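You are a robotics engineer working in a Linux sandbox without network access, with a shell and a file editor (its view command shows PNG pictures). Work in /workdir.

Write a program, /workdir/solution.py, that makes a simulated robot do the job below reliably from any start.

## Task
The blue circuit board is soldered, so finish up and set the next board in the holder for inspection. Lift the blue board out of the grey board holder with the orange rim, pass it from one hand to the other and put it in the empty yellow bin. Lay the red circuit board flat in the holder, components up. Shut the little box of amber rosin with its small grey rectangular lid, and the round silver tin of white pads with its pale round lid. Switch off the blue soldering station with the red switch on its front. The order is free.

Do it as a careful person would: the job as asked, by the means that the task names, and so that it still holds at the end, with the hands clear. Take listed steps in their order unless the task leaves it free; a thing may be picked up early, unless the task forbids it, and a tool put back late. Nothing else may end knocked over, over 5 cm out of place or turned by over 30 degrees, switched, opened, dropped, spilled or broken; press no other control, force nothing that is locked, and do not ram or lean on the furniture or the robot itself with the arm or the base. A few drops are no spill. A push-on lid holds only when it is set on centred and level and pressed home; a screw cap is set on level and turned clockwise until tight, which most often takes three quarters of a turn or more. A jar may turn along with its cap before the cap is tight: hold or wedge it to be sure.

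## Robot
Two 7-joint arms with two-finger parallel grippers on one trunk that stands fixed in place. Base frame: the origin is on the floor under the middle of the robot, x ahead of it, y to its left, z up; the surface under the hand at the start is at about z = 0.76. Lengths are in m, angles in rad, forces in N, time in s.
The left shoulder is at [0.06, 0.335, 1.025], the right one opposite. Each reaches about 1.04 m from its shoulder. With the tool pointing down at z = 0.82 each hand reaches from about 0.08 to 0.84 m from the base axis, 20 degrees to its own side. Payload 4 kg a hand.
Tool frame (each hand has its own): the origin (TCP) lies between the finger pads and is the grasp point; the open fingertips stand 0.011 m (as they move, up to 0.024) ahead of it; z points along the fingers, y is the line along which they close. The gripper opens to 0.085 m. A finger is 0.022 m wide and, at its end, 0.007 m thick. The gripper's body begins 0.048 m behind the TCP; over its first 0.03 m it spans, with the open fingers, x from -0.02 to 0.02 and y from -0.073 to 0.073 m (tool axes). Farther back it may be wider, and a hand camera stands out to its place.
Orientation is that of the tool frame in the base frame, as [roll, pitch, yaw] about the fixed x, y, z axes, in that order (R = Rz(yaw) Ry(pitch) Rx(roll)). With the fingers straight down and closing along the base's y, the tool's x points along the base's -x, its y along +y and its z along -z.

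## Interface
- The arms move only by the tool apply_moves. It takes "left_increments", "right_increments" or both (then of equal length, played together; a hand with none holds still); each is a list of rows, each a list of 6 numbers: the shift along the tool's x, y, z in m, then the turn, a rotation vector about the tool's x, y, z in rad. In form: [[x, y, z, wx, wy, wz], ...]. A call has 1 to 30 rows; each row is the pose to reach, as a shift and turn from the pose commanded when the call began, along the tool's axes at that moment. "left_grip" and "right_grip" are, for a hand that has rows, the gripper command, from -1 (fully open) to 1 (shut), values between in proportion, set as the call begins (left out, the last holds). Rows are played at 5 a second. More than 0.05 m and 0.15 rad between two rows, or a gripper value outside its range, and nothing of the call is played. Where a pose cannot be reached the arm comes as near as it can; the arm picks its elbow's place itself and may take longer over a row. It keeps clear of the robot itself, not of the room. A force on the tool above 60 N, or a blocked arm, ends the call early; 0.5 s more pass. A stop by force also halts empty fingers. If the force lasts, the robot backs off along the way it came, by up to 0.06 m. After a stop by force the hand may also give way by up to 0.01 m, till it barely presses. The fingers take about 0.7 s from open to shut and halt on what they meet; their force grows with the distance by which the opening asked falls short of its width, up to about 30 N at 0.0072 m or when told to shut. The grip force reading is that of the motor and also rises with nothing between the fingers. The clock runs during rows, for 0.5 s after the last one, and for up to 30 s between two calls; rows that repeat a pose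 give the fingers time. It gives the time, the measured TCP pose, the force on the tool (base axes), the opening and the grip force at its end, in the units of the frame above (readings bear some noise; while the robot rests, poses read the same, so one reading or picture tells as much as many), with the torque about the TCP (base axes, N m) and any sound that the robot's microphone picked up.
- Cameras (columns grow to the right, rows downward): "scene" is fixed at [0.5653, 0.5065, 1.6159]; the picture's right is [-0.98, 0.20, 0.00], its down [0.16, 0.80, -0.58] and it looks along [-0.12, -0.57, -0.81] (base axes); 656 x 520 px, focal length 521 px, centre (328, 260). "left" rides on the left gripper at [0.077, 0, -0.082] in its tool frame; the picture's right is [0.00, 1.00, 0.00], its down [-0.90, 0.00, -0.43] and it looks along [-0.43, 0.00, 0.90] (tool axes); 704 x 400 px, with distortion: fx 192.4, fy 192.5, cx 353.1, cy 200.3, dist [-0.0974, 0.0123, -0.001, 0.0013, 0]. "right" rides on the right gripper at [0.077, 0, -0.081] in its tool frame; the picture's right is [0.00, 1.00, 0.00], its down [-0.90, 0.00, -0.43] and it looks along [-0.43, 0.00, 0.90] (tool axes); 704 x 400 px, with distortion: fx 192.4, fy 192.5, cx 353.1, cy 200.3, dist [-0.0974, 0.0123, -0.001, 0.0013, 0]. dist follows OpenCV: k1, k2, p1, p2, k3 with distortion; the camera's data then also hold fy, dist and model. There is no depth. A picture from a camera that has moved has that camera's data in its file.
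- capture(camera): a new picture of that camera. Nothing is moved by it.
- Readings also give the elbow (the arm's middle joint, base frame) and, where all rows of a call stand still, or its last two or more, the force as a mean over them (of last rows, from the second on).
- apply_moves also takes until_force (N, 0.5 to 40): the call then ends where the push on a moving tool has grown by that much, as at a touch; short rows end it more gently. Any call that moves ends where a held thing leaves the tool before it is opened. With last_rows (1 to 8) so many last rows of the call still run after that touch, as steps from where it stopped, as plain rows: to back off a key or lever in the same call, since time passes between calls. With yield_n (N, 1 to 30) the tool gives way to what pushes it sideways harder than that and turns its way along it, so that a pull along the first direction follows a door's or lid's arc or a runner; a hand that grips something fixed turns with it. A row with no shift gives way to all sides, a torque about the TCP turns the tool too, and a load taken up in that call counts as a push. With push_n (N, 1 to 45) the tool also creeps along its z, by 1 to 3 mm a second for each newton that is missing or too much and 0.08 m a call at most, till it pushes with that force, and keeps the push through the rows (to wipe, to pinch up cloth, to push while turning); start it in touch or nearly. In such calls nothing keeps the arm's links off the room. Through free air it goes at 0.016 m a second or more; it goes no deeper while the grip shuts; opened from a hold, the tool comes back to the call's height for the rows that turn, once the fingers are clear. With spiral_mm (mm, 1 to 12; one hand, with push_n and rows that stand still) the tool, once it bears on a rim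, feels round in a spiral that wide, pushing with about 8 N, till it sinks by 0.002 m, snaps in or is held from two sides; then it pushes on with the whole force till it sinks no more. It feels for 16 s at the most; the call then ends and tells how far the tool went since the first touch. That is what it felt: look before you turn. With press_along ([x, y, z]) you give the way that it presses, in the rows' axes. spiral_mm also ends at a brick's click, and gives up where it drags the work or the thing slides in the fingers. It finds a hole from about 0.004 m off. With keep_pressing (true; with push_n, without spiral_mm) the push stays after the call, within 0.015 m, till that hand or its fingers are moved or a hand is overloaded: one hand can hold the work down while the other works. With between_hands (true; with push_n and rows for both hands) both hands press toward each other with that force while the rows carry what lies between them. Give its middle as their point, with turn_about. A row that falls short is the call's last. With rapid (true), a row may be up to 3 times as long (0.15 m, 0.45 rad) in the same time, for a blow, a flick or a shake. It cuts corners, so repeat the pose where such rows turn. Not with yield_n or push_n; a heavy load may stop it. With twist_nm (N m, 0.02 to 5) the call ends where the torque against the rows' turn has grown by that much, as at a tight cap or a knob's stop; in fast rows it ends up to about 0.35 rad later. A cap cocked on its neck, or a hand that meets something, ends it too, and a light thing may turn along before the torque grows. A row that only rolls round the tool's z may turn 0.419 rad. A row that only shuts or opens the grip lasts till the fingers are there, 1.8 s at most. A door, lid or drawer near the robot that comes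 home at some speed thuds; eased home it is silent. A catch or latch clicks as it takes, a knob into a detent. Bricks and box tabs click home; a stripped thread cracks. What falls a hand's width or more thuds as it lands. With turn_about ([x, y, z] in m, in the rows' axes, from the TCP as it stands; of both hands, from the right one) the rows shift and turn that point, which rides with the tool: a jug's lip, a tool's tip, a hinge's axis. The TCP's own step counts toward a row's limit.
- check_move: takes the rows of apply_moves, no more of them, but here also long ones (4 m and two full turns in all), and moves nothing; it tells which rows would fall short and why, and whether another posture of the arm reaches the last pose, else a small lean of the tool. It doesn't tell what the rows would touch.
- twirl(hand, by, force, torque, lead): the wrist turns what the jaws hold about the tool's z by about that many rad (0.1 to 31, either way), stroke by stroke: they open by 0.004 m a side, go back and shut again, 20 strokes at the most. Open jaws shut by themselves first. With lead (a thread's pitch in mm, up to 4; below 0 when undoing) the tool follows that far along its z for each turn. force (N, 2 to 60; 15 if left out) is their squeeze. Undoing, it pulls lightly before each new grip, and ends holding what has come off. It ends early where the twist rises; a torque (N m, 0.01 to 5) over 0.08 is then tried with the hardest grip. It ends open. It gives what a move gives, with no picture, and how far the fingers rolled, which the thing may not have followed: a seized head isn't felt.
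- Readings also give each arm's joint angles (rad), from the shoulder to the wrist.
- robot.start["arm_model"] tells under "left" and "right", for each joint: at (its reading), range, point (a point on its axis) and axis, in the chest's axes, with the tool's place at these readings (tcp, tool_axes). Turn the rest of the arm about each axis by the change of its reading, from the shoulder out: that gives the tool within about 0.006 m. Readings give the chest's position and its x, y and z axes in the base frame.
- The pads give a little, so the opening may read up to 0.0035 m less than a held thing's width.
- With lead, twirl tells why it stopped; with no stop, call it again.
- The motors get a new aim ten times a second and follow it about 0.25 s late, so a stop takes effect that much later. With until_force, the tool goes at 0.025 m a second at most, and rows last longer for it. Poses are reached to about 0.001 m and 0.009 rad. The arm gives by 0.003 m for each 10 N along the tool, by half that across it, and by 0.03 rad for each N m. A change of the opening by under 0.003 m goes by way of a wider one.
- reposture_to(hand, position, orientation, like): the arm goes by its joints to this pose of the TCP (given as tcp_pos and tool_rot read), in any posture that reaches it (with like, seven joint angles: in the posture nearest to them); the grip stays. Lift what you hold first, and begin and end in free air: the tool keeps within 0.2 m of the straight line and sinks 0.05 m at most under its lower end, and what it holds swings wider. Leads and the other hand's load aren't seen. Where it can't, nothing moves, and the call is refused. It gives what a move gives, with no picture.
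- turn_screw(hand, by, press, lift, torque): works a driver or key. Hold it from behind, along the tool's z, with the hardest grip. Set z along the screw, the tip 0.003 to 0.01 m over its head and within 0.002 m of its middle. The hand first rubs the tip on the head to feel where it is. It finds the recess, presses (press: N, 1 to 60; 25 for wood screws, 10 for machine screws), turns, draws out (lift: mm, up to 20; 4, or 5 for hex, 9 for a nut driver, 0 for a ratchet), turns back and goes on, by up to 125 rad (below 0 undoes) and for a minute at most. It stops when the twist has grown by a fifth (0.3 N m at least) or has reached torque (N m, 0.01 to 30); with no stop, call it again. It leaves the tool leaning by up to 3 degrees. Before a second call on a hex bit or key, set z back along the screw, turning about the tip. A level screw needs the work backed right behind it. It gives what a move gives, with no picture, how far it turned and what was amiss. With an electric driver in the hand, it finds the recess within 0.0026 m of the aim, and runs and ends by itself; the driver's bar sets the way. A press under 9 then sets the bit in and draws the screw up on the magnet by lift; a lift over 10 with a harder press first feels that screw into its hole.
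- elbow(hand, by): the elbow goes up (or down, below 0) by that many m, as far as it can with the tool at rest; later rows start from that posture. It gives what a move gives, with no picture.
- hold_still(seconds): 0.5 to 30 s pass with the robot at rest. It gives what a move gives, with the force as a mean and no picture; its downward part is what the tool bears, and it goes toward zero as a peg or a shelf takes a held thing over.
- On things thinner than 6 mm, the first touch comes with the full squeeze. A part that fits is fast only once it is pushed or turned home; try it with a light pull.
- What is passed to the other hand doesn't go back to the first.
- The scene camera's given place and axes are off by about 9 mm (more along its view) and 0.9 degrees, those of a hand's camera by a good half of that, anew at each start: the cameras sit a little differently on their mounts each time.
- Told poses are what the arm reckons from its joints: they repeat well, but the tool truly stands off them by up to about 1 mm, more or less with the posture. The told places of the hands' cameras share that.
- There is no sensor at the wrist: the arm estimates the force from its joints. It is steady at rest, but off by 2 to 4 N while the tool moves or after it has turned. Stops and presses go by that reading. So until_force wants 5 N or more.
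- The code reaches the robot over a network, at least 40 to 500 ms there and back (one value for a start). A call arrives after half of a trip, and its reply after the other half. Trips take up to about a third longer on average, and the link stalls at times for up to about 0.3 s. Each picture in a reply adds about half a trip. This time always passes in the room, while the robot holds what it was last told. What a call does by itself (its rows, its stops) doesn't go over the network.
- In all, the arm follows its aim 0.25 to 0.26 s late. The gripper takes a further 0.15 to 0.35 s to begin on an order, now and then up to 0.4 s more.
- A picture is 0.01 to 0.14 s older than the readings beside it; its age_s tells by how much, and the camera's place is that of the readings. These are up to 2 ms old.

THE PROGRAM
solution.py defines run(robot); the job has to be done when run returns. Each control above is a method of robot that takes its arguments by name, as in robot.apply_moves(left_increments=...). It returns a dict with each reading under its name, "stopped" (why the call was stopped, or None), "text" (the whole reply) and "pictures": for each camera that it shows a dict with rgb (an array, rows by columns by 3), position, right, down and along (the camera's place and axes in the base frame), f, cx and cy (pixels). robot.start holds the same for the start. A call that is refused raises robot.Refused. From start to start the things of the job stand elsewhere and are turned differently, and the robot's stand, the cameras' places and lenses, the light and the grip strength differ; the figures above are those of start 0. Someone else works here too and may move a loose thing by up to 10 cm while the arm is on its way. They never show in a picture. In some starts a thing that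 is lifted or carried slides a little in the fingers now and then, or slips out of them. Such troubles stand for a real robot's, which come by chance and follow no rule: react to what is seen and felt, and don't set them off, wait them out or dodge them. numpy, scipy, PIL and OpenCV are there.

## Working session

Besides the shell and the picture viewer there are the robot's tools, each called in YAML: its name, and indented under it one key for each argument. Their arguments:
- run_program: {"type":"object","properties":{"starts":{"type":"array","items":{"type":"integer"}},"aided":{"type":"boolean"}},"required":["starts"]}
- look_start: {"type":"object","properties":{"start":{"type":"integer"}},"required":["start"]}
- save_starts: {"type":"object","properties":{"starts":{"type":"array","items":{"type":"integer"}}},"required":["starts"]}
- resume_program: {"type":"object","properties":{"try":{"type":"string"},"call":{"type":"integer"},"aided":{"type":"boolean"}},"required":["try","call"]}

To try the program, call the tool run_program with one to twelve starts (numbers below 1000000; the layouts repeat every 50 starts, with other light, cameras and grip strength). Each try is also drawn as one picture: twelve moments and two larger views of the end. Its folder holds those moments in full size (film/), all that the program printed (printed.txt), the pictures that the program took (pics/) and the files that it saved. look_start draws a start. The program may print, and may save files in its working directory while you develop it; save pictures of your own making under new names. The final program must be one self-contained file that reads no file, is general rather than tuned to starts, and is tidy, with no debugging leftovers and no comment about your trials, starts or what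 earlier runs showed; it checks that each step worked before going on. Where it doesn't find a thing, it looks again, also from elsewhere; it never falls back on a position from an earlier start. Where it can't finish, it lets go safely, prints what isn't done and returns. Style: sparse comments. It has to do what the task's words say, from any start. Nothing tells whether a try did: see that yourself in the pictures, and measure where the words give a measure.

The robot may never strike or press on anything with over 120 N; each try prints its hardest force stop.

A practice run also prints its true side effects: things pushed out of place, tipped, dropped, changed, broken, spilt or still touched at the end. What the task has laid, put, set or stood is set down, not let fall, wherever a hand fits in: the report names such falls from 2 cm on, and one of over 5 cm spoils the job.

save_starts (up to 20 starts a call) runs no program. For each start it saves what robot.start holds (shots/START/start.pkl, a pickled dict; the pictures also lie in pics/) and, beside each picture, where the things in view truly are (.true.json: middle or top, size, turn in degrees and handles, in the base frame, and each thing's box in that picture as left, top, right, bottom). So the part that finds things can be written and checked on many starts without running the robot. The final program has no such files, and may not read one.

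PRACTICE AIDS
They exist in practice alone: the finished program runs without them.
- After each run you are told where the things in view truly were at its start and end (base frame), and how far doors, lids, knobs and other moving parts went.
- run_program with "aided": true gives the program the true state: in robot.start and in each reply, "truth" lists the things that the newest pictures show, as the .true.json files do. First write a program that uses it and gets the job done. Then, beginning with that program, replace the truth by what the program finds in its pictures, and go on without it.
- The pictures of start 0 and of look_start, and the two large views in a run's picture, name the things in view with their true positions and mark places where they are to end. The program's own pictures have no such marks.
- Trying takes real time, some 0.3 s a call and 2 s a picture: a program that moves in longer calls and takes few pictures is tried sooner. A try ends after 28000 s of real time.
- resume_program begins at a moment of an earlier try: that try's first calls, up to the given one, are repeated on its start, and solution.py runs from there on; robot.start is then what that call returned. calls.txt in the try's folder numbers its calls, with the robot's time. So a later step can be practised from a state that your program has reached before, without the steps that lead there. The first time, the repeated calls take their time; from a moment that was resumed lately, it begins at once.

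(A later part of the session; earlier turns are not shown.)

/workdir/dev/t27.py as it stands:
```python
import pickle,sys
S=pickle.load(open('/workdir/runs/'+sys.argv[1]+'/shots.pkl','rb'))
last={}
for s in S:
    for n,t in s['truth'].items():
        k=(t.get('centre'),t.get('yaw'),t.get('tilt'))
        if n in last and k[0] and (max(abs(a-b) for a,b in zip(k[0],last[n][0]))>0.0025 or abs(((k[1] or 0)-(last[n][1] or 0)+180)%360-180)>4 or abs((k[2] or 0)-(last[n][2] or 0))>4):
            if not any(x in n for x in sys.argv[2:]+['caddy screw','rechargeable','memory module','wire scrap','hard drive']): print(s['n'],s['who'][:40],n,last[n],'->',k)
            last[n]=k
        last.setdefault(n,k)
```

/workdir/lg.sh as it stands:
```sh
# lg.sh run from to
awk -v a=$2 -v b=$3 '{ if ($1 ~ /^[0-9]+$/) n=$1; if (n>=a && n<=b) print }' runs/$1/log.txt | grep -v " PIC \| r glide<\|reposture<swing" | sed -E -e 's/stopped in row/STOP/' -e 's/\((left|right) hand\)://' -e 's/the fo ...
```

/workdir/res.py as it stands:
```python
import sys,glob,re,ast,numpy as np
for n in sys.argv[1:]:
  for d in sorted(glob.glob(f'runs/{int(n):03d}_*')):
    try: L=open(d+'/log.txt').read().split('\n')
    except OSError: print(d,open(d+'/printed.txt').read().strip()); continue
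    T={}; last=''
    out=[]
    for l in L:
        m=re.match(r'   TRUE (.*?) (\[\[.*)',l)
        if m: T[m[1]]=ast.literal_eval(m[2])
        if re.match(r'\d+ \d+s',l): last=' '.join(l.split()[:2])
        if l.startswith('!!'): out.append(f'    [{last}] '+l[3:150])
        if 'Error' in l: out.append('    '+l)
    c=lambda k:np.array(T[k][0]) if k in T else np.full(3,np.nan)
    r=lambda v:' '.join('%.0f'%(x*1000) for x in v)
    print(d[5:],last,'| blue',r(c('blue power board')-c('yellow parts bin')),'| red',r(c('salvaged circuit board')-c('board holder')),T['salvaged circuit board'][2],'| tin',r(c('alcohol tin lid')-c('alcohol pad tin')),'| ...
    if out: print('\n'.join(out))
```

run_program:
  starts: [80,109,130,159,105,188,171,162,101,102]
  aided: true

```text
start 80: the program ran to its end; ended at 1021 s after 567 calls; force stops 0; side effects: none; picture: runs/039_start80/film.png
truly, at the start (base frame, m): blue power board middle [0.63, 0.12, 0.779], turned -90.0 degrees; yellow parts bin middle [0.441, 0.295, 0.79], turned -12.0 degrees; salvaged circuit board middle [0.483, -0.038, 0.765], turned 6.0 degrees; board holder bed top [0.63, 0.12, 0.774], turned -90.0 degrees; rosin box middle [0.95, -0.241, 0.766], turned 59.0 degrees; alcohol pad tin middle [0.345, 0.003, 0.771], turned -158.0 degrees; soldering station switch middle [0.793, 0.134, 0.803], turned to 12.0 degrees (shut -12.0, open 12.0); battery lock slider middle [0.359, -0.181, 0.791], slid to 0.0 (shut 0.0, open 0.003); laptop fan wheel middle [0.399, -0.204, 0.785], turned to 0.0 degrees (shut 0.0, open 360.0); drive caddy middle [0.516, -0.244, 0.785], turned -96.0 degrees; card reader middle [0.576, -0.14, 0.764], turned 77.0 degrees; memory module middle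 [0.404, -0.341, 0.786], turned -96.0 degrees; memory module middle [0.394, -0.34, 0.782], turned -96.0 degrees; laptop lid middle [0.434, -0.334, 0.764], turned to -0.0 degrees (shut 0.0, open 130.0); laptop middle [0.433, -0.334, 0.78], turned -96.0 degrees; rechargeable cell middle [0.628, 0.331, 0.767], turned -113.0 degrees
truly, at the end (base frame, m): blue power board middle [0.442, 0.297, 0.769], turned 78.0 degrees; yellow parts bin middle [0.441, 0.295, 0.79], turned -12.0 degrees; salvaged circuit board middle [0.63, 0.12, 0.779], turned 90.0 degrees; board holder bed top [0.63, 0.12, 0.774], turned -90.0 degrees; rosin box middle [0.749, -0.209, 0.766], turned 0.0 degrees; alcohol pad tin middle [0.346, 0.004, 0.771], turned -158.0 degrees; soldering station switch middle [0.793, 0.134, 0.801], turned to -12.0 degrees (shut -12.0, open 12.0); memory module middle [0.404, -0.341, 0.786], turned -96.0 degrees; memory module middle [0.394, -0.34, 0.782], turned -96.0 degrees; laptop middle [0.433, -0.334, 0.78], turned -96.0 degrees; solder reel middle [0.5, 0.513, 0.793], turned -90.0 degrees; pad enter key middle [0.382, 0.6, 0.777], slid to -0.0 (shut 0.0, open 0.003); pad plus key middle [0.42, 0.6, 0.778], slid to -0.0 (shut 0.0, open 0.003); laptop lid middle [0.434, -0.334, 0.764], turned to -0.0 degrees (shut 0.0, open 130.0); pad zero key middle [0.373, 0.648, 0.776], slid to -0.0 (shut 0.0, open 0.003); mouse main button middle [0.592, -0.449, 0.779], slid to -0.0 (shut 0.0, open 0.001)
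truly, parts that move: soldering station switch turns from -12 (shut) to 12 (open) degrees: 12 at the start, -12 to 12 on the way, -12 at the end; battery lock slider slides from 0 (shut) to 3 (open) mm: 0 at the start, 0 to 0 on the way, 0 at the end; laptop fan wheel turns from 0 (shut) to 360 (open) degrees: 0 at the start, 0 to 0 on the way, 0 at the end; laptop lid turns from 0 (shut) to 130 (open) degrees: -0 at the start, -0 to -0 on the way, -0 at the end; mouse main button slides from 0 (shut) to 1 (open) mm: -0 at the start, -0 to -0 on the way, -0 at the end; mouse menu button slides from 0 (shut) to 1 (open) mm: -0 at the start, -0 to -0 on the way, -0 at the end; pad enter key slides from 0 (shut) to 3 (open) mm: -0 at the start, -0 to -0 on the way, -0 at the end; pad plus key slides from 0 (shut) to 3 (open) mm: -0 at the start, -0 to -0 on the way, -0 at the end

start 109: the program ran to its end; ended at 1254 s after 599 calls; force stops 0; side effects: none; picture: runs/039_start109/film.png
truly, at the start (base frame, m): blue power board middle [0.53, 0.12, 0.779], turned -90.0 degrees; yellow parts bin middle [0.34, 0.255, 0.79], turned 98.0 degrees; salvaged circuit board middle [0.392, 0.002, 0.765], turned -30.0 degrees; board holder bed top [0.53, 0.12, 0.774], turned -90.0 degrees; rosin box middle [0.847, -0.298, 0.766], turned -97.0 degrees; alcohol pad tin middle [0.385, 0.093, 0.771], turned -75.0 degrees; soldering station switch middle [0.693, 0.134, 0.803], turned to 12.0 degrees (shut -12.0, open 12.0); soldering iron middle [0.656, 0.29, 0.803], turned -90.0 degrees; rechargeable cell middle [0.528, 0.331, 0.767], turned -113.0 degrees; iron cord middle [0.57, 0.245, 0.771]; drive caddy middle [0.417, -0.244, 0.785], turned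 -96.0 degrees; rechargeable cell middle [0.516, 0.364, 0.767], turned -82.0 degrees; ashtray collar middle [0.67, -0.311, 0.847], turned -102.0 degrees; rosin box lid middle [0.54, -0.23, 0.762], turned -90.0 degrees; card reader middle [0.476, -0.14, 0.764], turned 77.0 degrees; monitor panel middle [0.746, -0.343, 0.95], turned to -0.0 degrees (shut 0.0, open 15.0)
truly, at the end (base frame, m): blue power board middle [0.34, 0.258, 0.769], turned 98.0 degrees; yellow parts bin middle [0.34, 0.255, 0.79], turned 98.0 degrees; salvaged circuit board middle [0.53, 0.12, 0.779], turned -90.0 degrees; board holder bed top [0.53, 0.12, 0.774], turned -90.0 degrees; rosin box middle [0.659, -0.208, 0.766], turned -90.0 degrees; alcohol pad tin middle [0.385, 0.093, 0.771], turned -75.0 degrees; soldering station switch middle [0.693, 0.134, 0.801], turned to -12.0 degrees (shut -12.0, open 12.0); solder reel middle [0.4, 0.514, 0.793], turned -90.0 degrees; laptop middle [0.333, -0.334, 0.78], turned -96.0 degrees; mouse main button middle [0.492, -0.449, 0.779], slid to -0.0 (shut 0.0, open 0.001); memory module middle [0.304, -0.341, 0.786], turned -96.0 degrees; memory module middle [0.294, -0.34, 0.782], turned -96.0 degrees; computer mouse middle [0.499, -0.478, 0.774], turned -102.0 degrees; mouse menu button middle [0.517, -0.454, 0.779], slid to -0.0 (shut 0.0, open 0.001); laptop lid middle [0.334, -0.334, 0.764], turned to -0.0 degrees (shut 0.0, open 130.0); blue memory bundle middle [0.506, -0.588, 0.785], turned -114.0 degrees
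truly, parts that move: soldering station switch turns from -12 (shut) to 12 (open) degrees: 12 at the start, -12 to 12 on the way, -12 at the end; monitor panel turns from 0 (shut) to 15 (open) degrees: -0 at the start, -0 to -0 on the way, -0 at the end; mouse main button slides from 0 (shut) to 1 (open) mm: -0 at the start, -0 to -0 on the way, -0 at the end; laptop lid turns from 0 (shut) to 130 (open) degrees: -0 at the start, -0 to -0 on the way, -0 at the end; mouse wheel turns from 0 (shut) to 360 (open) degrees: 0 at the start, 0 to 0 on the way, 0 at the end; mouse menu button slides from 0 (shut) to 1 (open) mm: -0 at the start, -0 to -0 on the way, -0 at the end; pad minus key slides from 0 (shut) to 3 (open) mm: -0 at the start, -0 to -0 on the way, -0 at the end; laptop fan wheel turns from 0 (shut) to 360 (open) degrees: 0 at the start, 0 to 0 on the way, 0 at the end

start 130: the program ran to its end; ended at 1103 s after 573 calls; force stops 0; side effects: none; picture: runs/039_start130/film.png
truly, at the start (base frame, m): blue power board middle [0.63, 0.12, 0.779], turned -90.0 degrees; yellow parts bin middle [0.441, 0.295, 0.79], turned -12.0 degrees; salvaged circuit board middle [0.483, -0.038, 0.765], turned 6.0 degrees; board holder bed top [0.63, 0.12, 0.774], turned -90.0 degrees; rosin box middle [0.95, -0.241, 0.766], turned 59.0 degrees; alcohol pad tin middle [0.345, 0.003, 0.771], turned -158.0 degrees; soldering station switch middle [0.793, 0.134, 0.803], turned to 12.0 degrees (shut -12.0, open 12.0); battery lock slider middle [0.359, -0.181, 0.791], slid to 0.0 (shut 0.0, open 0.003); laptop fan wheel middle [0.399, -0.204, 0.785], turned to 0.0 degrees (shut 0.0, open 360.0); rechargeable cell middle [0.628, 0.331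, 0.767], turned -113.0 degrees; rechargeable cell middle [0.616, 0.364, 0.767], turned -82.0 degrees; drive caddy middle [0.517, -0.244, 0.785], turned -96.0 degrees; alcohol tin lid middle [0.37, 0.12, 0.761], turned -90.0 degrees; iron cord middle [0.67, 0.245, 0.771]; board holder middle [0.63, 0.12, 0.77], turned -90.0 degrees; soldering iron middle [0.756, 0.29, 0.803], turned -90.0 degrees
truly, at the end (base frame, m): blue power board middle [0.441, 0.297, 0.769], turned 79.0 degrees; yellow parts bin middle [0.441, 0.295, 0.79], turned -12.0 degrees; salvaged circuit board middle [0.63, 0.118, 0.779], turned 90.0 degrees; board holder bed top [0.63, 0.12, 0.774], turned -90.0 degrees; rosin box middle [0.75, -0.21, 0.766], turned -86.0 degrees; alcohol pad tin middle [0.345, 0.003, 0.771], turned -158.0 degrees; soldering station switch middle [0.793, 0.134, 0.801], turned to -12.0 degrees (shut -12.0, open 12.0); memory module middle [0.404, -0.341, 0.786], turned -96.0 degrees; memory module middle [0.394, -0.34, 0.782], turned -96.0 degrees; laptop middle [0.433, -0.334, 0.78], turned -96.0 degrees; solder reel middle [0.5, 0.514, 0.793], turned -90.0 degrees; pad enter key middle [0.382, 0.6, 0.777], slid to -0.0 (shut 0.0, open 0.003); pad plus key middle [0.42, 0.6, 0.778], slid to -0.0 (shut 0.0, open 0.003); pad full stop key middle [0.372, 0.619, 0.776], slid to -0.0 (shut 0.0, open 0.003); laptop lid middle [0.434, -0.334, 0.764], turned to -0.0 degrees (shut 0.0, open 130.0); pad three key middle [0.391, 0.619, 0.777], slid to -0.0 (shut 0.0, open 0.003)
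truly, parts that move: soldering station switch turns from -12 (shut) to 12 (open) degrees: 12 at the start, -12 to 12 on the way, -12 at the end; battery lock slider slides from 0 (shut) to 3 (open) mm: 0 at the start, 0 to 0 on the way, 0 at the end; laptop fan wheel turns from 0 (shut) to 360 (open) degrees: 0 at the start, 0 to 0 on the way, 0 at the end; laptop lid turns from 0 (shut) to 130 (open) degrees: -0 at the start, -0 to -0 on the way, -0 at the end; mouse main button slides from 0 (shut) to 1 (open) mm: -0 at the start, -0 to -0 on the way, -0 at the end; mouse menu button slides from 0 (shut) to 1 (open) mm: -0 at the start, -0 to -0 on the way, -0 at the end; pad enter key slides from 0 (shut) to 3 (open) mm: -0 at the start, -0 to -0 on the way, -0 at the end; pad plus key slides from 0 (shut) to 3 (open) mm: -0 at the start, -0 to -0 on the way, -0 at the end

start 159: the program ran to its end; ended at 2533 s after 1170 calls; force stops 0; side effects: none; picture: runs/039_start159/film.png
truly, at the start (base frame, m): blue power board middle [0.53, 0.12, 0.779], turned -90.0 degrees; yellow parts bin middle [0.34, 0.255, 0.79], turned 98.0 degrees; salvaged circuit board middle [0.392, 0.002, 0.765], turned -30.0 degrees; board holder bed top [0.53, 0.12, 0.774], turned -90.0 degrees; rosin box middle [0.847, -0.298, 0.766], turned -97.0 degrees; alcohol pad tin middle [0.385, 0.093, 0.771], turned -75.0 degrees; soldering station switch middle [0.693, 0.134, 0.803], turned to 12.0 degrees (shut -12.0, open 12.0); drive caddy middle [0.417, -0.244, 0.785], turned -96.0 degrees; laptop fan wheel middle [0.299, -0.204, 0.785], turned to 0.0 degrees (shut 0.0, open 360.0); card reader middle [0.476, -0.14, 0.764], turned 77.0 degrees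; battery lock slider middle [0.259, -0.181, 0.791], slid to 0.0 (shut 0.0, open 0.003); rosin box lid middle [0.54, -0.23, 0.762], turned -90.0 degrees; memory module middle [0.304, -0.341, 0.786], turned -96.0 degrees; ashtray collar middle [0.67, -0.311, 0.847], turned -102.0 degrees; laptop middle [0.333, -0.334, 0.78], turned -96.0 degrees; memory module middle [0.294, -0.34, 0.782], turned -96.0 degrees
truly, at the end (base frame, m): blue power board middle [0.34, 0.258, 0.769], turned 99.0 degrees; yellow parts bin middle [0.34, 0.255, 0.79], turned 98.0 degrees; salvaged circuit board middle [0.53, 0.12, 0.779], turned -90.0 degrees; board holder bed top [0.53, 0.12, 0.774], turned -90.0 degrees; rosin box middle [0.84, -0.328, 0.766], turned -101.0 degrees; alcohol pad tin middle [0.385, 0.093, 0.771], turned -75.0 degrees; soldering station switch middle [0.693, 0.134, 0.801], turned to -12.0 degrees (shut -12.0, open 12.0); solder reel middle [0.4, 0.514, 0.793], turned -90.0 degrees; laptop middle [0.333, -0.334, 0.78], turned -96.0 degrees; mouse main button middle [0.492, -0.449, 0.779], slid to -0.0 (shut 0.0, open 0.001); memory module middle [0.304, -0.341, 0.786], turned -96.0 degrees; memory module middle [0.294, -0.34, 0.782], turned -96.0 degrees; computer mouse middle [0.499, -0.478, 0.774], turned -102.0 degrees; mouse menu button middle [0.517, -0.454, 0.779], slid to -0.0 (shut 0.0, open 0.001); laptop lid middle [0.334, -0.334, 0.764], turned to -0.0 degrees (shut 0.0, open 130.0); blue memory bundle middle [0.506, -0.588, 0.785], turned -114.0 degrees
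truly, parts that move: soldering station switch turns from -12 (shut) to 12 (open) degrees: 12 at the start, -12 to 12 on the way, -12 at the end; laptop fan wheel turns from 0 (shut) to 360 (open) degrees: 0 at the start, 0 to 0 on the way, 0 at the end; battery lock slider slides from 0 (shut) to 3 (open) mm: 0 at the start, 0 to 0 on the way, 0 at the end; laptop lid turns from 0 (shut) to 130 (open) degrees: -0 at the start, -0 to -0 on the way, -0 at the end; mouse main button slides from 0 (shut) to 1 (open) mm: -0 at the start, -0 to -0 on the way, -0 at the end; mouse menu button slides from 0 (shut) to 1 (open) mm: -0 at the start, -0 to -0 on the way, -0 at the end; pad minus key slides from 0 (shut) to 3 (open) mm: -0 at the start, -0 to -0 on the way, -0 at the end; pad plus key slides from 0 (shut) to 3 (open) mm: -0 at the start, -0 to -0 on the way, -0 at the end

start 105: the program ran to its end; ended at 940 s after 504 calls; force stops 0; side effects: none; picture: runs/039_start105/film.png
truly, at the start (base frame, m): blue power board middle [0.63, 0.12, 0.779], turned -90.0 degrees; yellow parts bin middle [0.37, 0.344, 0.79], turned 12.0 degrees; salvaged circuit board middle [0.487, 0.023, 0.765], turned 166.0 degrees; board holder bed top [0.63, 0.12, 0.774], turned -90.0 degrees; rosin box middle [0.922, -0.188, 0.766], turned -145.0 degrees; alcohol pad tin middle [0.477, 0.15, 0.771], turned 56.0 degrees; soldering station switch middle [0.793, 0.134, 0.803], turned to 12.0 degrees (shut -12.0, open 12.0); battery lock slider middle [0.359, -0.181, 0.791], slid to 0.0 (shut 0.0, open 0.003); laptop fan wheel middle [0.399, -0.204, 0.785], turned to 0.0 degrees (shut 0.0, open 360.0); drive caddy middle [0.517, -0.244, 0.785],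 turned -96.0 degrees; card reader middle [0.576, -0.14, 0.764], turned 77.0 degrees; rechargeable cell middle [0.628, 0.331, 0.767], turned -113.0 degrees; iron cord middle [0.67, 0.245, 0.771]; alcohol tin lid middle [0.37, 0.12, 0.761], turned -90.0 degrees; rechargeable cell middle [0.616, 0.364, 0.767], turned -82.0 degrees; board holder middle [0.63, 0.12, 0.77], turned -90.0 degrees
truly, at the end (base frame, m): blue power board middle [0.369, 0.348, 0.769], turned 104.0 degrees; yellow parts bin middle [0.37, 0.344, 0.79], turned 12.0 degrees; salvaged circuit board middle [0.63, 0.121, 0.779], turned -90.0 degrees; board holder bed top [0.63, 0.12, 0.774], turned -90.0 degrees; rosin box middle [0.751, -0.205, 0.766], turned 180.0 degrees; alcohol pad tin middle [0.477, 0.15, 0.771], turned 56.0 degrees; soldering station switch middle [0.793, 0.134, 0.801], turned to -12.0 degrees (shut -12.0, open 12.0); memory module middle [0.404, -0.341, 0.786], turned -96.0 degrees; memory module middle [0.394, -0.34, 0.782], turned -96.0 degrees; laptop middle [0.433, -0.334, 0.78], turned -96.0 degrees; solder reel middle [0.5, 0.514, 0.793], turned -90.0 degrees; laptop lid middle [0.434, -0.334, 0.764], turned to -0.0 degrees (shut 0.0, open 130.0); mouse main button middle [0.592, -0.449, 0.779], slid to -0.0 (shut 0.0, open 0.001); computer mouse middle [0.599, -0.478, 0.774], turned -102.0 degrees; mouse menu button middle [0.617, -0.454, 0.779], slid to -0.0 (shut 0.0, open 0.001); drive caddy middle [0.517, -0.244, 0.785], turned -96.0 degrees
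truly, parts that move: soldering station switch turns from -12 (shut) to 12 (open) degrees: 12 at the start, -12 to 12 on the way, -12 at the end; battery lock slider slides from 0 (shut) to 3 (open) mm: 0 at the start, 0 to 0 on the way, 0 at the end; laptop fan wheel turns from 0 (shut) to 360 (open) degrees: 0 at the start, 0 to 0 on the way, 0 at the end; laptop lid turns from 0 (shut) to 130 (open) degrees: -0 at the start, -0 to -0 on the way, -0 at the end; mouse main button slides from 0 (shut) to 1 (open) mm: -0 at the start, -0 to -0 on the way, -0 at the end; mouse menu button slides from 0 (shut) to 1 (open) mm: -0 at the start, -0 to -0 on the way, -0 at the end; pad enter key slides from 0 (shut) to 3 (open) mm: -0 at the start, -0 to -0 on the way, -0 at the end; pad plus key slides from 0 (shut) to 3 (open) mm: -0 at the start, -0 to -0 on the way, -0 at the end

start 188: the program ran to its end; ended at 853 s after 469 calls; force stops 0; side effects: none; picture: runs/039_start188/film.png
truly, at the start (base frame, m): blue power board middle [0.58, 0.17, 0.779], turned -90.0 degrees; yellow parts bin middle [0.334, 0.377, 0.79], turned -42.0 degrees; salvaged circuit board middle [0.334, 0.092, 0.765], turned -178.0 degrees; board holder bed top [0.58, 0.17, 0.774], turned -90.0 degrees; rosin box middle [0.873, -0.096, 0.766], turned -77.0 degrees; alcohol pad tin middle [0.457, 0.114, 0.771], turned -56.0 degrees; soldering station switch middle [0.743, 0.184, 0.803], turned to 12.0 degrees (shut -12.0, open 12.0); drive caddy middle [0.466, -0.194, 0.785], turned -96.0 degrees; rechargeable cell middle [0.578, 0.381, 0.767], turned -113.0 degrees; laptop fan wheel middle [0.349, -0.154, 0.785], turned to 0.0 degrees (shut 0.0, open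 360.0); rechargeable cell middle [0.566, 0.414, 0.767], turned -82.0 degrees; battery lock slider middle [0.309, -0.131, 0.791], slid to 0.0 (shut 0.0, open 0.003); iron cord middle [0.62, 0.295, 0.771]; card reader middle [0.526, -0.09, 0.764], turned 77.0 degrees; soldering iron middle [0.706, 0.34, 0.803], turned -90.0 degrees; alcohol tin lid middle [0.32, 0.17, 0.761], turned -90.0 degrees
truly, at the end (base frame, m): blue power board middle [0.336, 0.375, 0.769], turned -40.0 degrees; yellow parts bin middle [0.334, 0.377, 0.79], turned -42.0 degrees; salvaged circuit board middle [0.58, 0.17, 0.779], turned -90.0 degrees; board holder bed top [0.58, 0.17, 0.774], turned -90.0 degrees; rosin box middle [0.712, -0.159, 0.766], turned 0.0 degrees; alcohol pad tin middle [0.457, 0.114, 0.771], turned -56.0 degrees; soldering station switch middle [0.743, 0.184, 0.801], turned to -12.0 degrees (shut -12.0, open 12.0); laptop middle [0.383, -0.284, 0.78], turned -96.0 degrees; memory module middle [0.354, -0.291, 0.786], turned -96.0 degrees; memory module middle [0.344, -0.29, 0.782], turned -96.0 degrees; mouse main button middle [0.542, -0.399, 0.779], slid to -0.0 (shut 0.0, open 0.001); computer mouse middle [0.549, -0.428, 0.774], turned -102.0 degrees; mouse wheel middle [0.554, -0.403, 0.776], turned to 0.0 degrees (shut 0.0, open 360.0); laptop lid middle [0.384, -0.284, 0.764], turned to -0.0 degrees (shut 0.0, open 130.0); blue memory bundle middle [0.556, -0.539, 0.785], turned -114.0 degrees; mouse menu button middle [0.567, -0.404, 0.779], slid to -0.0 (shut 0.0, open 0.001)
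truly, parts that move: soldering station switch turns from -12 (shut) to 12 (open) degrees: 12 at the start, -12 to 12 on the way, -12 at the end; laptop fan wheel turns from 0 (shut) to 360 (open) degrees: 0 at the start, 0 to 0 on the way, 0 at the end; battery lock slider slides from 0 (shut) to 3 (open) mm: 0 at the start, 0 to 0 on the way, 0 at the end; laptop lid turns from 0 (shut) to 130 (open) degrees: -0 at the start, -0 to -0 on the way, -0 at the end; mouse main button slides from 0 (shut) to 1 (open) mm: -0 at the start, -0 to -0 on the way, -0 at the end; mouse menu button slides from 0 (shut) to 1 (open) mm: -0 at the start, -0 to -0 on the way, -0 at the end; pad plus key slides from 0 (shut) to 3 (open) mm: -0 at the start, -0 to -0 on the way, -0 at the end; pad minus key slides from 0 (shut) to 3 (open) mm: -0 at the start, -0 to -0 on the way, -0 at the end

start 171: the program ran to its end; ended at 1248 s after 606 calls; force stops 0; side effects: none; picture: runs/039_start171/film.png
truly, at the start (base frame, m): blue power board middle [0.53, 0.12, 0.779], turned -90.0 degrees; yellow parts bin middle [0.279, 0.343, 0.79], turned 59.0 degrees; salvaged circuit board middle [0.399, -0.013, 0.765], turned 70.0 degrees; board holder bed top [0.53, 0.12, 0.774], turned -90.0 degrees; rosin box middle [0.84, -0.307, 0.766], turned -26.0 degrees; alcohol pad tin middle [0.265, -0.023, 0.771], turned 54.0 degrees; soldering station switch middle [0.693, 0.134, 0.803], turned to 12.0 degrees (shut -12.0, open 12.0); soldering iron middle [0.656, 0.29, 0.803], turned -90.0 degrees; iron cord middle [0.57, 0.245, 0.771]; board holder middle [0.53, 0.12, 0.77], turned -90.0 degrees; paste spreader middle [0.61, 0.18, 0.764], turned -82.0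 degrees; rechargeable cell middle [0.528, 0.331, 0.767], turned -113.0 degrees; iron heat dial middle [0.683, 0.174, 0.8], turned to -120.0 degrees (shut -120.0, open 120.0); dust brush middle [0.474, 0.058, 0.765], turned 90.0 degrees; rechargeable cell middle [0.516, 0.364, 0.767], turned -82.0 degrees; iron stand middle [0.65, 0.29, 0.786], turned -90.0 degrees
truly, at the end (base frame, m): blue power board middle [0.28, 0.346, 0.769], turned 60.0 degrees; yellow parts bin middle [0.279, 0.343, 0.79], turned 59.0 degrees; salvaged circuit board middle [0.53, 0.119, 0.779], turned 90.0 degrees; board holder bed top [0.53, 0.12, 0.774], turned -90.0 degrees; rosin box middle [0.653, -0.203, 0.766], turned 0.0 degrees; alcohol pad tin middle [0.265, -0.023, 0.771], turned 54.0 degrees; soldering station switch middle [0.693, 0.134, 0.801], turned to -11.8 degrees (shut -12.0, open 12.0); solder reel middle [0.4, 0.513, 0.793], turned -90.0 degrees; laptop middle [0.333, -0.334, 0.78], turned -96.0 degrees; mouse main button middle [0.492, -0.449, 0.779], slid to -0.0 (shut 0.0, open 0.001); memory module middle [0.304, -0.341, 0.786], turned -96.0 degrees; pad minus key middle [0.349, 0.6, 0.778], slid to -0.0 (shut 0.0, open 0.003); memory module middle [0.294, -0.34, 0.782], turned -96.0 degrees; computer mouse middle [0.499, -0.478, 0.774], turned -102.0 degrees; mouse menu button middle [0.517, -0.454, 0.779], slid to -0.0 (shut 0.0, open 0.001); pad plus key middle [0.32, 0.6, 0.778], slid to -0.0 (shut 0.0, open 0.003)
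truly, parts that move: soldering station switch turns from -12 (shut) to 12 (open) degrees: 12 at the start, -11.8 to 12 on the way, -11.8 at the end; iron heat dial turns from -120 (shut) to 120 (open) degrees: -120 at the start, -120 to -120 on the way, -120 at the end; laptop lid turns from 0 (shut) to 130 (open) degrees: -0 at the start, -0 to -0 on the way, -0 at the end; mouse main button slides from 0 (shut) to 1 (open) mm: -0 at the start, -0 to -0 on the way, -0 at the end; mouse wheel turns from 0 (shut) to 360 (open) degrees: 0 at the start, 0 to 0 on the way, 0 at the end; mouse menu button slides from 0 (shut) to 1 (open) mm: -0 at the start, -0 to -0 on the way, -0 at the end; pad minus key slides from 0 (shut) to 3 (open) mm: -0 at the start, -0 to -0 on the way, -0 at the end; laptop fan wheel turns from 0 (shut) to 360 (open) degrees: 0 at the start, 0 to 0 on the way, 0 at the end

start 162: the program ran to its end; ended at 861 s after 481 calls; force stops 0; side effects: none; picture: runs/039_start162/film.png
truly, at the start (base frame, m): blue power board middle [0.53, 0.12, 0.779], turned -90.0 degrees; yellow parts bin middle [0.271, 0.319, 0.79], turned -29.0 degrees; salvaged circuit board middle [0.388, -0.047, 0.765], turned 127.0 degrees; board holder bed top [0.53, 0.12, 0.774], turned -90.0 degrees; rosin box middle [0.814, -0.181, 0.766], turned 102.0 degrees; alcohol pad tin middle [0.265, 0.041, 0.771], turned 48.0 degrees; soldering station switch middle [0.693, 0.134, 0.803], turned to 12.0 degrees (shut -12.0, open 12.0); card reader middle [0.476, -0.14, 0.764], turned 77.0 degrees; drive caddy middle [0.416, -0.244, 0.785], turned -96.0 degrees; laptop fan wheel middle [0.299, -0.204, 0.785], turned to 0.0 degrees (shut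 0.0, open 360.0); battery lock slider middle [0.259, -0.181, 0.791], slid to 0.0 (shut 0.0, open 0.003); rosin box lid middle [0.54, -0.23, 0.762], turned -90.0 degrees; screw carton lid middle [0.649, -0.12, 0.777], turned -98.0 degrees; dust brush middle [0.474, 0.058, 0.765], turned 90.0 degrees; small screw carton middle [0.649, -0.12, 0.768], turned -98.0 degrees; ashtray collar middle [0.67, -0.311, 0.847], turned -102.0 degrees
truly, at the end (base frame, m): blue power board middle [0.273, 0.318, 0.769], turned -28.0 degrees; yellow parts bin middle [0.271, 0.319, 0.79], turned -29.0 degrees; salvaged circuit board middle [0.53, 0.12, 0.779], turned 90.0 degrees; board holder bed top [0.53, 0.12, 0.774], turned -90.0 degrees; rosin box middle [0.657, -0.209, 0.766], turned 180.0 degrees; alcohol pad tin middle [0.257, -0.036, 0.771], turned 46.0 degrees; soldering station switch middle [0.693, 0.134, 0.801], turned to -12.0 degrees (shut -12.0, open 12.0); solder reel middle [0.4, 0.513, 0.793], turned -90.0 degrees; laptop middle [0.333, -0.334, 0.78], turned -96.0 degrees; mouse main button middle [0.492, -0.449, 0.779], slid to -0.0 (shut 0.0, open 0.001); memory module middle [0.304, -0.341, 0.786], turned -96.0 degrees; pad minus key middle [0.349, 0.6, 0.778], slid to -0.0 (shut 0.0, open 0.003); memory module middle [0.294, -0.34, 0.782], turned -96.0 degrees; computer mouse middle [0.499, -0.478, 0.774], turned -102.0 degrees; pad plus key middle [0.32, 0.6, 0.778], slid to -0.0 (shut 0.0, open 0.003); mouse menu button middle [0.517, -0.454, 0.779], slid to -0.0 (shut 0.0, open 0.001)
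truly, parts that move: soldering station switch turns from -12 (shut) to 12 (open) degrees: 12 at the start, -12 to 12 on the way, -12 at the end; laptop fan wheel turns from 0 (shut) to 360 (open) degrees: 0 at the start, 0 to 0 on the way, 0 at the end; battery lock slider slides from 0 (shut) to 3 (open) mm: 0 at the start, 0 to 0 on the way, 0 at the end; laptop lid turns from 0 (shut) to 130 (open) degrees: -0 at the start, -0 to -0 on the way, -0 at the end; mouse main button slides from 0 (shut) to 1 (open) mm: -0 at the start, -0 to -0 on the way, -0 at the end; mouse menu button slides from 0 (shut) to 1 (open) mm: -0 at the start, -0 to -0 on the way, -0 at the end; pad minus key slides from 0 (shut) to 3 (open) mm: -0 at the start, -0 to -0 on the way, -0 at the end; pad plus key slides from 0 (shut) to 3 (open) mm: -0 at the start, -0 to -0 on the way, -0 at the end

start 101: the program ran to its end; ended at 585 s after 322 calls; force stops 0; side effects: none; picture: runs/039_start101/film.png
truly, at the start (base frame, m): blue power board middle [0.58, 0.07, 0.779], turned -90.0 degrees; yellow parts bin middle [0.338, 0.214, 0.79], turned 64.0 degrees; salvaged circuit board middle [0.415, -0.046, 0.765], turned -75.0 degrees; board holder bed top [0.58, 0.07, 0.774], turned -90.0 degrees; rosin box middle [0.546, -0.115, 0.766], turned -34.0 degrees; alcohol pad tin middle [0.302, -0.083, 0.771], turned 78.0 degrees; soldering station switch middle [0.743, 0.084, 0.803], turned to 12.0 degrees (shut -12.0, open 12.0); laptop fan wheel middle [0.349, -0.254, 0.785], turned to 0.0 degrees (shut 0.0, open 360.0); battery lock slider middle [0.309, -0.231, 0.791], slid to 0.0 (shut 0.0, open 0.003); card reader middle [0.526, -0.19, 0.764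], turned 77.0 degrees; drive caddy middle [0.466, -0.294, 0.785], turned -96.0 degrees; dust brush middle [0.524, 0.008, 0.765], turned 90.0 degrees; rosin box lid middle [0.59, -0.28, 0.762], turned -90.0 degrees; memory module middle [0.354, -0.391, 0.786], turned -96.0 degrees; memory module middle [0.344, -0.39, 0.782], turned -96.0 degrees; alcohol tin lid middle [0.32, 0.07, 0.761], turned -90.0 degrees
truly, at the end (base frame, m): blue power board middle [0.337, 0.212, 0.769], turned -115.0 degrees; yellow parts bin middle [0.338, 0.214, 0.79], turned 64.0 degrees; salvaged circuit board middle [0.58, 0.07, 0.779], turned -90.0 degrees; board holder bed top [0.58, 0.07, 0.774], turned -90.0 degrees; rosin box middle [0.548, -0.114, 0.766], turned -34.0 degrees; alcohol pad tin middle [0.303, -0.082, 0.771], turned 78.0 degrees; soldering station switch middle [0.743, 0.084, 0.801], turned to -12.0 degrees (shut -12.0, open 12.0); memory module middle [0.354, -0.391, 0.786], turned -96.0 degrees; laptop middle [0.383, -0.384, 0.78], turned -96.0 degrees; memory module middle [0.344, -0.39, 0.782], turned -96.0 degrees; laptop lid middle [0.384, -0.384, 0.764], turned to -0.0 degrees (shut 0.0, open 130.0); drive caddy middle [0.466, -0.294, 0.785], turned -96.0 degrees; mouse main button middle [0.542, -0.499, 0.779], slid to -0.0 (shut 0.0, open 0.001); laptop fan wheel middle [0.349, -0.254, 0.785], turned to 0.0 degrees (shut 0.0, open 360.0); mouse menu button middle [0.567, -0.504, 0.779], slid to -0.0 (shut 0.0, open 0.001); computer mouse middle [0.549, -0.528, 0.774], turned -102.0 degrees
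truly, parts that move: soldering station switch turns from -12 (shut) to 12 (open) degrees: 12 at the start, -12 to 12 on the way, -12 at the end; laptop fan wheel turns from 0 (shut) to 360 (open) degrees: 0 at the start, 0 to 0 on the way, 0 at the end; battery lock slider slides from 0 (shut) to 3 (open) mm: 0 at the start, 0 to 0 on the way, 0 at the end; laptop lid turns from 0 (shut) to 130 (open) degrees: -0 at the start, -0 to -0 on the way, -0 at the end; mouse main button slides from 0 (shut) to 1 (open) mm: -0 at the start, -0 to -0 on the way, -0 at the end; mouse menu button slides from 0 (shut) to 1 (open) mm: -0 at the start, -0 to -0 on the way, -0 at the end; pad minus key slides from 0 (shut) to 3 (open) mm: -0 at the start, -0 to -0 on the way, -0 at the end; pad plus key slides from 0 (shut) to 3 (open) mm: -0 at the start, -0 to -0 on the way, -0 at the end

start 102: the program ran to its end; ended at 700 s after 381 calls; force stops 0; side effects: none; picture: runs/039_start102/film.png
truly, at the start (base frame, m): blue power board middle [0.63, 0.12, 0.779], turned -90.0 degrees; yellow parts bin middle [0.354, 0.473, 0.79], turned -178.0 degrees; salvaged circuit board middle [0.482, 0.149, 0.765], turned -123.0 degrees; board holder bed top [0.63, 0.12, 0.774], turned -90.0 degrees; rosin box middle [0.681, -0.2, 0.766], turned -100.0 degrees; alcohol pad tin middle [0.372, 0.051, 0.771], turned 167.0 degrees; soldering station switch middle [0.793, 0.134, 0.803], turned to 12.0 degrees (shut -12.0, open 12.0); solder reel middle [0.5, 0.513, 0.793], turned -90.0 degrees; rechargeable cell middle [0.616, 0.364, 0.767], turned -82.0 degrees; hard drive middle [0.618, 0.446, 0.764], turned -11.0 degrees; rechargeable cell middle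 [0.628, 0.331, 0.767], turned -113.0 degrees; pad minus key middle [0.449, 0.6, 0.778], slid to -0.0 (shut 0.0, open 0.003); pad plus key middle [0.42, 0.6, 0.778], slid to -0.0 (shut 0.0, open 0.003); hard drive middle [0.626, 0.547, 0.764], turned 11.0 degrees; pad star key middle [0.449, 0.619, 0.778], slid to -0.0 (shut 0.0, open 0.003); battery lock slider middle [0.359, -0.181, 0.791], slid to 0.0 (shut 0.0, open 0.003)
truly, at the end (base frame, m): blue power board middle [0.353, 0.472, 0.769], turned 2.0 degrees; yellow parts bin middle [0.354, 0.473, 0.79], turned -178.0 degrees; salvaged circuit board middle [0.63, 0.12, 0.779], turned -90.0 degrees; board holder bed top [0.63, 0.12, 0.774], turned -90.0 degrees; rosin box middle [0.683, -0.2, 0.766], turned -99.0 degrees; alcohol pad tin middle [0.372, 0.051, 0.771], turned 167.0 degrees; soldering station switch middle [0.793, 0.134, 0.801], turned to -12.0 degrees (shut -12.0, open 12.0); memory module middle [0.404, -0.341, 0.786], turned -96.0 degrees; memory module middle [0.394, -0.34, 0.782], turned -96.0 degrees; laptop middle [0.433, -0.334, 0.78], turned -96.0 degrees; solder reel middle [0.5, 0.513, 0.793], turned -90.0 degrees; pad enter key middle [0.382, 0.6, 0.777], slid to -0.0 (shut 0.0, open 0.003); pad plus key middle [0.42, 0.6, 0.778], slid to -0.0 (shut 0.0, open 0.003); pad full stop key middle [0.373, 0.619, 0.776], slid to -0.0 (shut 0.0, open 0.003); laptop lid middle [0.434, -0.334, 0.764], turned to -0.0 degrees (shut 0.0, open 130.0); pad three key middle [0.392, 0.619, 0.777], slid to -0.0 (shut 0.0, open 0.003)
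truly, parts that move: soldering station switch turns from -12 (shut) to 12 (open) degrees: 12 at the start, -12 to 12 on the way, -12 at the end; pad minus key slides from 0 (shut) to 3 (open) mm: -0 at the start, -0 to -0 on the way, -0 at the end; pad plus key slides from 0 (shut) to 3 (open) mm: -0 at the start, -0 to -0 on the way, -0 at the end; pad star key slides from 0 (shut) to 3 (open) mm: -0 at the start, -0 to -0 on the way, -0 at the end; battery lock slider slides from 0 (shut) to 3 (open) mm: 0 at the start, 0 to 0 on the way, 0 at the end; laptop fan wheel turns from 0 (shut) to 360 (open) degrees: 0 at the start, 0 to 0 on the way, 0 at the end; laptop lid turns from 0 (shut) to 130 (open) degrees: -0 at the start, -0 to -0 on the way, -0 at the end; mouse main button slides from 0 (shut) to 1 (open) mm: -0 at the start, -0 to -0 on the way, -0 at the end
```

```bash
cd /workdir && python3 res.py 039 | uniq -f2 | cut -c1-140
```

```text
039_start101 322 585s | blue -1 -2 -21 | red 0 0 9 0 | tin 0 0 14 | rosin 0 0 9 | sw -12.0
039_start102 381 699s | blue -1 -1 -21 | red 0 0 9 0 | tin 0 0 14 | rosin 0 0 9 | sw -12.0
    [169 331s] put the blue board in the bin: the right hand was stopped: stopped (right hand): the held thing left the tool; the commanded 
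039_start105 504 940s | blue -1 4 -21 | red 0 1 9 0 | tin 0 0 14 | rosin 0 0 9 | sw -12.0
039_start109 599 1254s | blue 0 3 -21 | red 0 0 9 0 | tin 0 0 14 | rosin 0 0 9 | sw -12.0
039_start130 573 1103s | blue 0 2 -21 | red 0 -2 9 0 | tin 0 0 14 | rosin 0 0 9 | sw -12.0
039_start159 1170 2532s | blue 0 3 -21 | red 0 0 9 0 | tin 0 0 14 | rosin -300 98 -4 | sw -12.0
    [366 710s] shut the rosin box: the screwdriver does not reach the rosin box
    [1126 2432s] NOT DONE: shut the rosin box
039_start162 481 861s | blue 2 -1 -21 | red 0 0 9 0 | tin 0 0 14 | rosin 0 0 9 | sw -12.0
    [121 216s] shut the tin: the tin is no longer where it was
    [264 433s] lay the red board in the holder: the red board still rests on the rim
    [452 819s] shut the rosin box: the rosin box is no longer where it was
039_start171 606 1248s | blue 1 3 -21 | red 0 -1 9 0 | tin 0 0 14 | rosin 0 0 9 | sw -11.8
039_start188 469 853s | blue 2 -2 -21 | red 0 0 9 0 | tin 0 0 14 | rosin 0 0 9 | sw -12.0
039_start80 567 1021s | blue 1 2 -21 | red 0 0 9 0 | tin 0 0 14 | rosin 0 0 9 | sw -12.0
```

```bash
cd /workdir && python3 dev/t27.py 039_start159 2>/dev/null | cut -c1-150 | grep -i "rosin\|ash" | head -20; sh lg.sh 039_start159 325 375 170 | grep -v untwist
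```

```text
311 look<inspect<locate<move_ashtray<fetch_r ashtray collar ([0.67, -0.311, 0.847], -102.0, 0) -> ([0.672, -0.387, 0.847], -102.0, 0)
311 look<inspect<locate<move_ashtray<fetch_r cup ashtray ([0.67, -0.311, 0.805], -102.0, 0) -> ([0.672, -0.387, 0.805], -102.0, 0)
355 look<look_from<peer<rake<fetch_rosin rosin box ([0.847, -0.298, 0.766], -97.0, 0) -> ([0.84, -0.328, 0.766], -101.0, 0)
355 look<look_from<peer<rake<fetch_rosin cross screwdriver ([0.633, 0.11, 0.768], 82.0, 0) -> ([0.657, -0.158, 0.809], -5.0, 30)
358 look<look_from<peer<rake<fetch_rosin cross screwdriver ([0.657, -0.158, 0.809], -5.0, 30) -> ([0.675, -0.068, 0.81], -5.0, 30)
361 look<look_from<peer<rake<fetch_rosin cross screwdriver ([0.675, -0.068, 0.81], -5.0, 30) -> ([0.858, -0.04, 0.811], -5.0, 30)
364 look<look_from<peer<rake<fetch_rosin cross screwdriver ([0.858, -0.04, 0.811], -5.0, 30) -> ([0.908, -0.044, 0.811], -5.0, 30)
388 look<look_from<peer<shut_rosin cross screwdriver ([0.908, -0.044, 0.811], -5.0, 30) -> ([0.632, 0.11, 0.768], 83.0, 0)
595 look<look_from<peer<shut_rosin cross screwdriver ([0.632, 0.11, 0.768], 83.0, 0) -> ([0.629, 0.11, 0.768], 86.0, 0)
802 look<look_from<peer<shut_rosin cross screwdriver ([0.629, 0.11, 0.768], 86.0, 0) -> ([0.626, 0.11, 0.768], 89.0, 0)
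940 look<look_from<peer<shut_rosin cross screwdriver ([0.626, 0.11, 0.768], 89.0, 0) -> ([0.623, 0.11, 0.768], 91.0, 0)
1078 look<look_from<peer<shut_rosin cross screwdriver ([0.623, 0.11, 0.768], 91.0, 0) -> ([0.619, 0.11, 0.768], 94.0, 0)
1078 look<look_from<peer<shut_rosin paste spreader ([0.61, 0.18, 0.764], -82.0, 0) -> ([0.607, 0.179, 0.764], -85.0, 0)
1162 look<inspect<locate<move_ashtray<tidy_up ashtray collar ([0.672, -0.387, 0.847], -102.0, 0) -> ([0.67, -0.31, 0.847], -102.0, 0)
1162 look<inspect<locate<move_ashtray<tidy_up cup ashtray ([0.672, -0.387, 0.805], -102.0, 0) -> ([0.67, -0.31, 0.805], -102.0, 0)
326 614s r move<glide<scoop 614.6 -20.5 808.7 | -1.15 1.43 F -1.8 2.8 1.2 w 28.0 q -0.5 1.5 -1.2 1.6 0.1 0.4 1.6
327 615s r grip<scoop<borrow_driver 614.6 -20.5 808.7 | -1.15 1.43 F -1.7 2.2 1.0 w 28.0 q -0.5 1.5 -1.2 1.6 0.1 0.4 1.6
  ## rec screwdriver 627.9 79.6 760.2 yaw 82.0 tilt 0.0 ERR -5.1 -30.4 0.2 yaw 0.0 tt 0 shares [0.97, 0.17, 0.34, 0.06, 0.63]
329 618s r grip<scoop<borrow_driver 614.6 -20.5 808.7 | -1.15 1.43 F -1.8 1.9 1.4 w 28.0 q -0.5 1.5 -1.2 1.6 0.1 0.4 1.6
331 624s r move<glide<grip_flats 603.1 39.0 806.3 | 2.48 -0.79 1.94 F 0.3 1.2 -0.2 w 28.0 q -0.2 1.2 -0.9 1.8 0.1 -0.2 1.6
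332 626s r feel<grip_flats<scoop 610.9 38.4 791.1 | 2.48 -0.79 1.94 F -0.8 -1.4 1.3 w 28.0 q -0.2 1.3 -0.9 1.8 0.1 -0.2 1.6
333 628s r grip<grip_flats<scoop 610.8 38.4 791.1 | 2.48 -0.79 1.94 F -0.7 -0.6 1.1 w 20.0 q -0.2 1.3 -0.9 1.8 0.1 -0.2 1.6
334 629s r feel<grip_flats<scoop 611.9 38.1 790.0 | 2.48 -0.79 1.94 F -1.3 0.5 0.2 w 20.0 q -0.2 1.3 -0.9 1.8 0.1 -0.2 1.6
335 630s r grip<grip_flats<scoop 611.9 38.1 789.9 | 2.48 -0.79 1.94 F -1.4 0.8 0.3 w 15.6 q -0.2 1.3 -0.9 1.8 0.1 -0.2 1.6
336 632s r move<grip_flats<scoop 612.0 38.1 792.8 | 2.48 -0.79 1.94 F -2.1 2.3 -0.6 w 15.6 q -0.2 1.3 -0.9 1.8 0.1 -0.2 1.6
337 634s r move<grip_flats<scoop 622.0 36.8 797.7 | -0.90 1.44 F -0.6 2.3 -1.7 w 15.6 q -0.2 1.3 -0.9 1.5 -0.1 0.4 1.4
338 637s r feel<grip_flats<scoop 621.5 32.7 789.9 | 3.13 -1.16 1.44 F 0.6 -0.6 7.0 w 15.6 q -0.4 1.6 -1.1 1.5 -0.0 0.3 1.7
339 638s r feel<grip_flats<scoop 622.5 31.6 785.0 | -1.17 1.44 F 0.1 1.8 13.9 w 15.6 q -0.4 1.6 -1.2 1.5 -0.0 0.3 1.7
340 640s r feel<grip_flats<scoop 621.9 30.4 780.0 | -1.15 1.43 F 2.1 2.7 17.4 w 15.6 q -0.4 1.6 -1.1 1.5 -0.0 0.3 1.7
341 642s r grip<scoop<borrow_driver 622.0 30.3 780.0 | -1.15 1.42 F 1.5 3.1 17.9 w 15.6 q -0.4 1.6 -1.1 1.5 -0.0 0.3 1.7
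342 644s r move<scoop<borrow_driver 618.0 18.6 780.5 | -3.12 -1.14 1.41 F -0.1 0.7 4.9 w 15.6 q -0.4 1.6 -1.1 1.5 0.0 0.3 1.7
343 645s r move<scoop<borrow_driver 619.6 18.8 784.2 | -1.13 1.44 F 0.6 -0.1 0.9 w 15.6 q -0.4 1.5 -1.1 1.5 0.0 0.3 1.7
346 662s r move<glide<rake 690.4 -253.6 804.4 | -3.13 -1.13 -0.19 F 0.2 -2.1 2.0 w 15.6 q -0.4 1.7 -1.3 2.0 -0.3 -1.7 1.3
347 664s r move<rake<fetch_rosin 711.6 -257.5 804.9 | -3.13 -1.13 -0.19 F -0.2 -0.7 1.2 w 15.6 q -0.4 1.6 -1.3 2.0 -0.3 -1.6 1.3
348 666s r move<rake<fetch_rosin 712.4 -249.5 804.4 | -3.13 -1.13 -0.19 F 0.9 -2.8 0.4 w 15.6 q -0.4 1.7 -1.3 2.0 -0.3 -1.7 1.3
349 668s r move<rake<fetch_rosin 721.1 -251.0 808.9 | -3.13 -0.96 -0.20 F 2.0 -1.1 0.3 w 15.6 q -0.4 1.6 -1.4 1.9 -0.6 -1.6 1.4
350 671s r move<rake<fetch_rosin 714.9 -284.3 808.7 | -3.13 -0.96 -0.20 F 0.9 -0.9 2.6 w 15.6 q -0.5 1.6 -1.4 1.9 -0.5 -1.5 1.4
351 673s r move<rake<fetch_rosin 717.9 -271.4 808.8 | -3.13 -0.96 -0.20 F 0.2 -0.7 2.3 w 15.6 q -0.5 1.6 -1.4 1.9 -0.5 -1.5 1.4
352 675s r move<rake<fetch_rosin 687.9 -265.2 804.2 | -3.13 -1.13 -0.19 F 1.2 0.4 2.2 w 15.6 q -0.5 1.7 -1.3 2.1 -0.3 -1.7 1.3
354 683s r move<glide<look_from 577.5 -150.6 820.7 | -3.13 -1.15 -0.10 F 0.3 -0.6 0.8 w 15.6 q 0.1 1.2 -0.8 2.3 -0.7 -1.8 0.5
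357 689s r move<glide<look_from 595.4 -61.1 820.9 | -1.16 -0.09 F 0.2 -1.8 2.7 w 15.6 q 0.3 1.3 -0.9 2.0 -0.8 -1.7 0.6
  ## rec rosin box NONE None
360 698s r move<glide<look_from 778.8 -32.4 821.3 | -1.16 -0.09 F 0.0 -0.8 0.8 w 15.6 q 0.2 1.3 -0.8 1.5 -0.7 -1.3 1.0
363 703s r move<glide<look_from 828.2 -37.0 821.5 | -1.16 -0.09 F 0.1 -0.5 0.3 w 15.6 q 0.2 1.3 -0.8 1.3 -0.7 -1.1 1.0
366 710s r move<glide<peer 678.4 -23.8 821.2 | -1.16 -0.09 F 1.6 -1.0 -1.4 w 15.6 q 0.3 1.3 -0.9 1.7 -0.8 -1.5 0.8
  ## rec rosin box 840.3 -328.4 760.0 yaw 78.7 tilt 0.0 ERR 0.3 -0.4 0.5 yaw -0.3 tt 0 shares [0.93, 0.36, 0.36]
!! shut the rosin box: the screwdriver does not reach the rosin box
369 732s r move<glide<lay_down 617.0 31.9 794.6 | 2.44 -1.04 2.06 F 1.1 -0.9 1.9 w 15.6 q -0.5 1.7 -1.4 1.7 1.4 0.2 0.7
370 736s r feel<land<lay_down 617.3 32.0 782.8 | 2.43 -1.05 2.07 F -0.9 1.2 -0.3 w 15.6 q -0.5 1.8 -1.4 1.6 1.4 0.2 0.7 STOP 14  touch
371 737s r grip<let_go<lay_down 617.7 31.7 784.6 | 2.44 -1.04 2.06 F -0.2 1.3 0.2 w 26.4 q -0.5 1.7 -1.4 1.6 1.4 0.2 0.7
372 739s r let_go<lay_down<return_driver 617.6 32.0 812.7 | 2.44 -1.04 2.06 F -1.0 0.7 -1.1 w 26.4 q -0.5 1.7 -1.4 1.7 1.4 0.2 0.7
373 741s r grip<peer<shut_rosin 617.6 32.1 812.6 | 2.44 -1.04 2.06 F -1.9 0.2 -0.3 w 18.4 q -0.5 1.7 -1.4 1.7 1.4 0.2 0.7
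```

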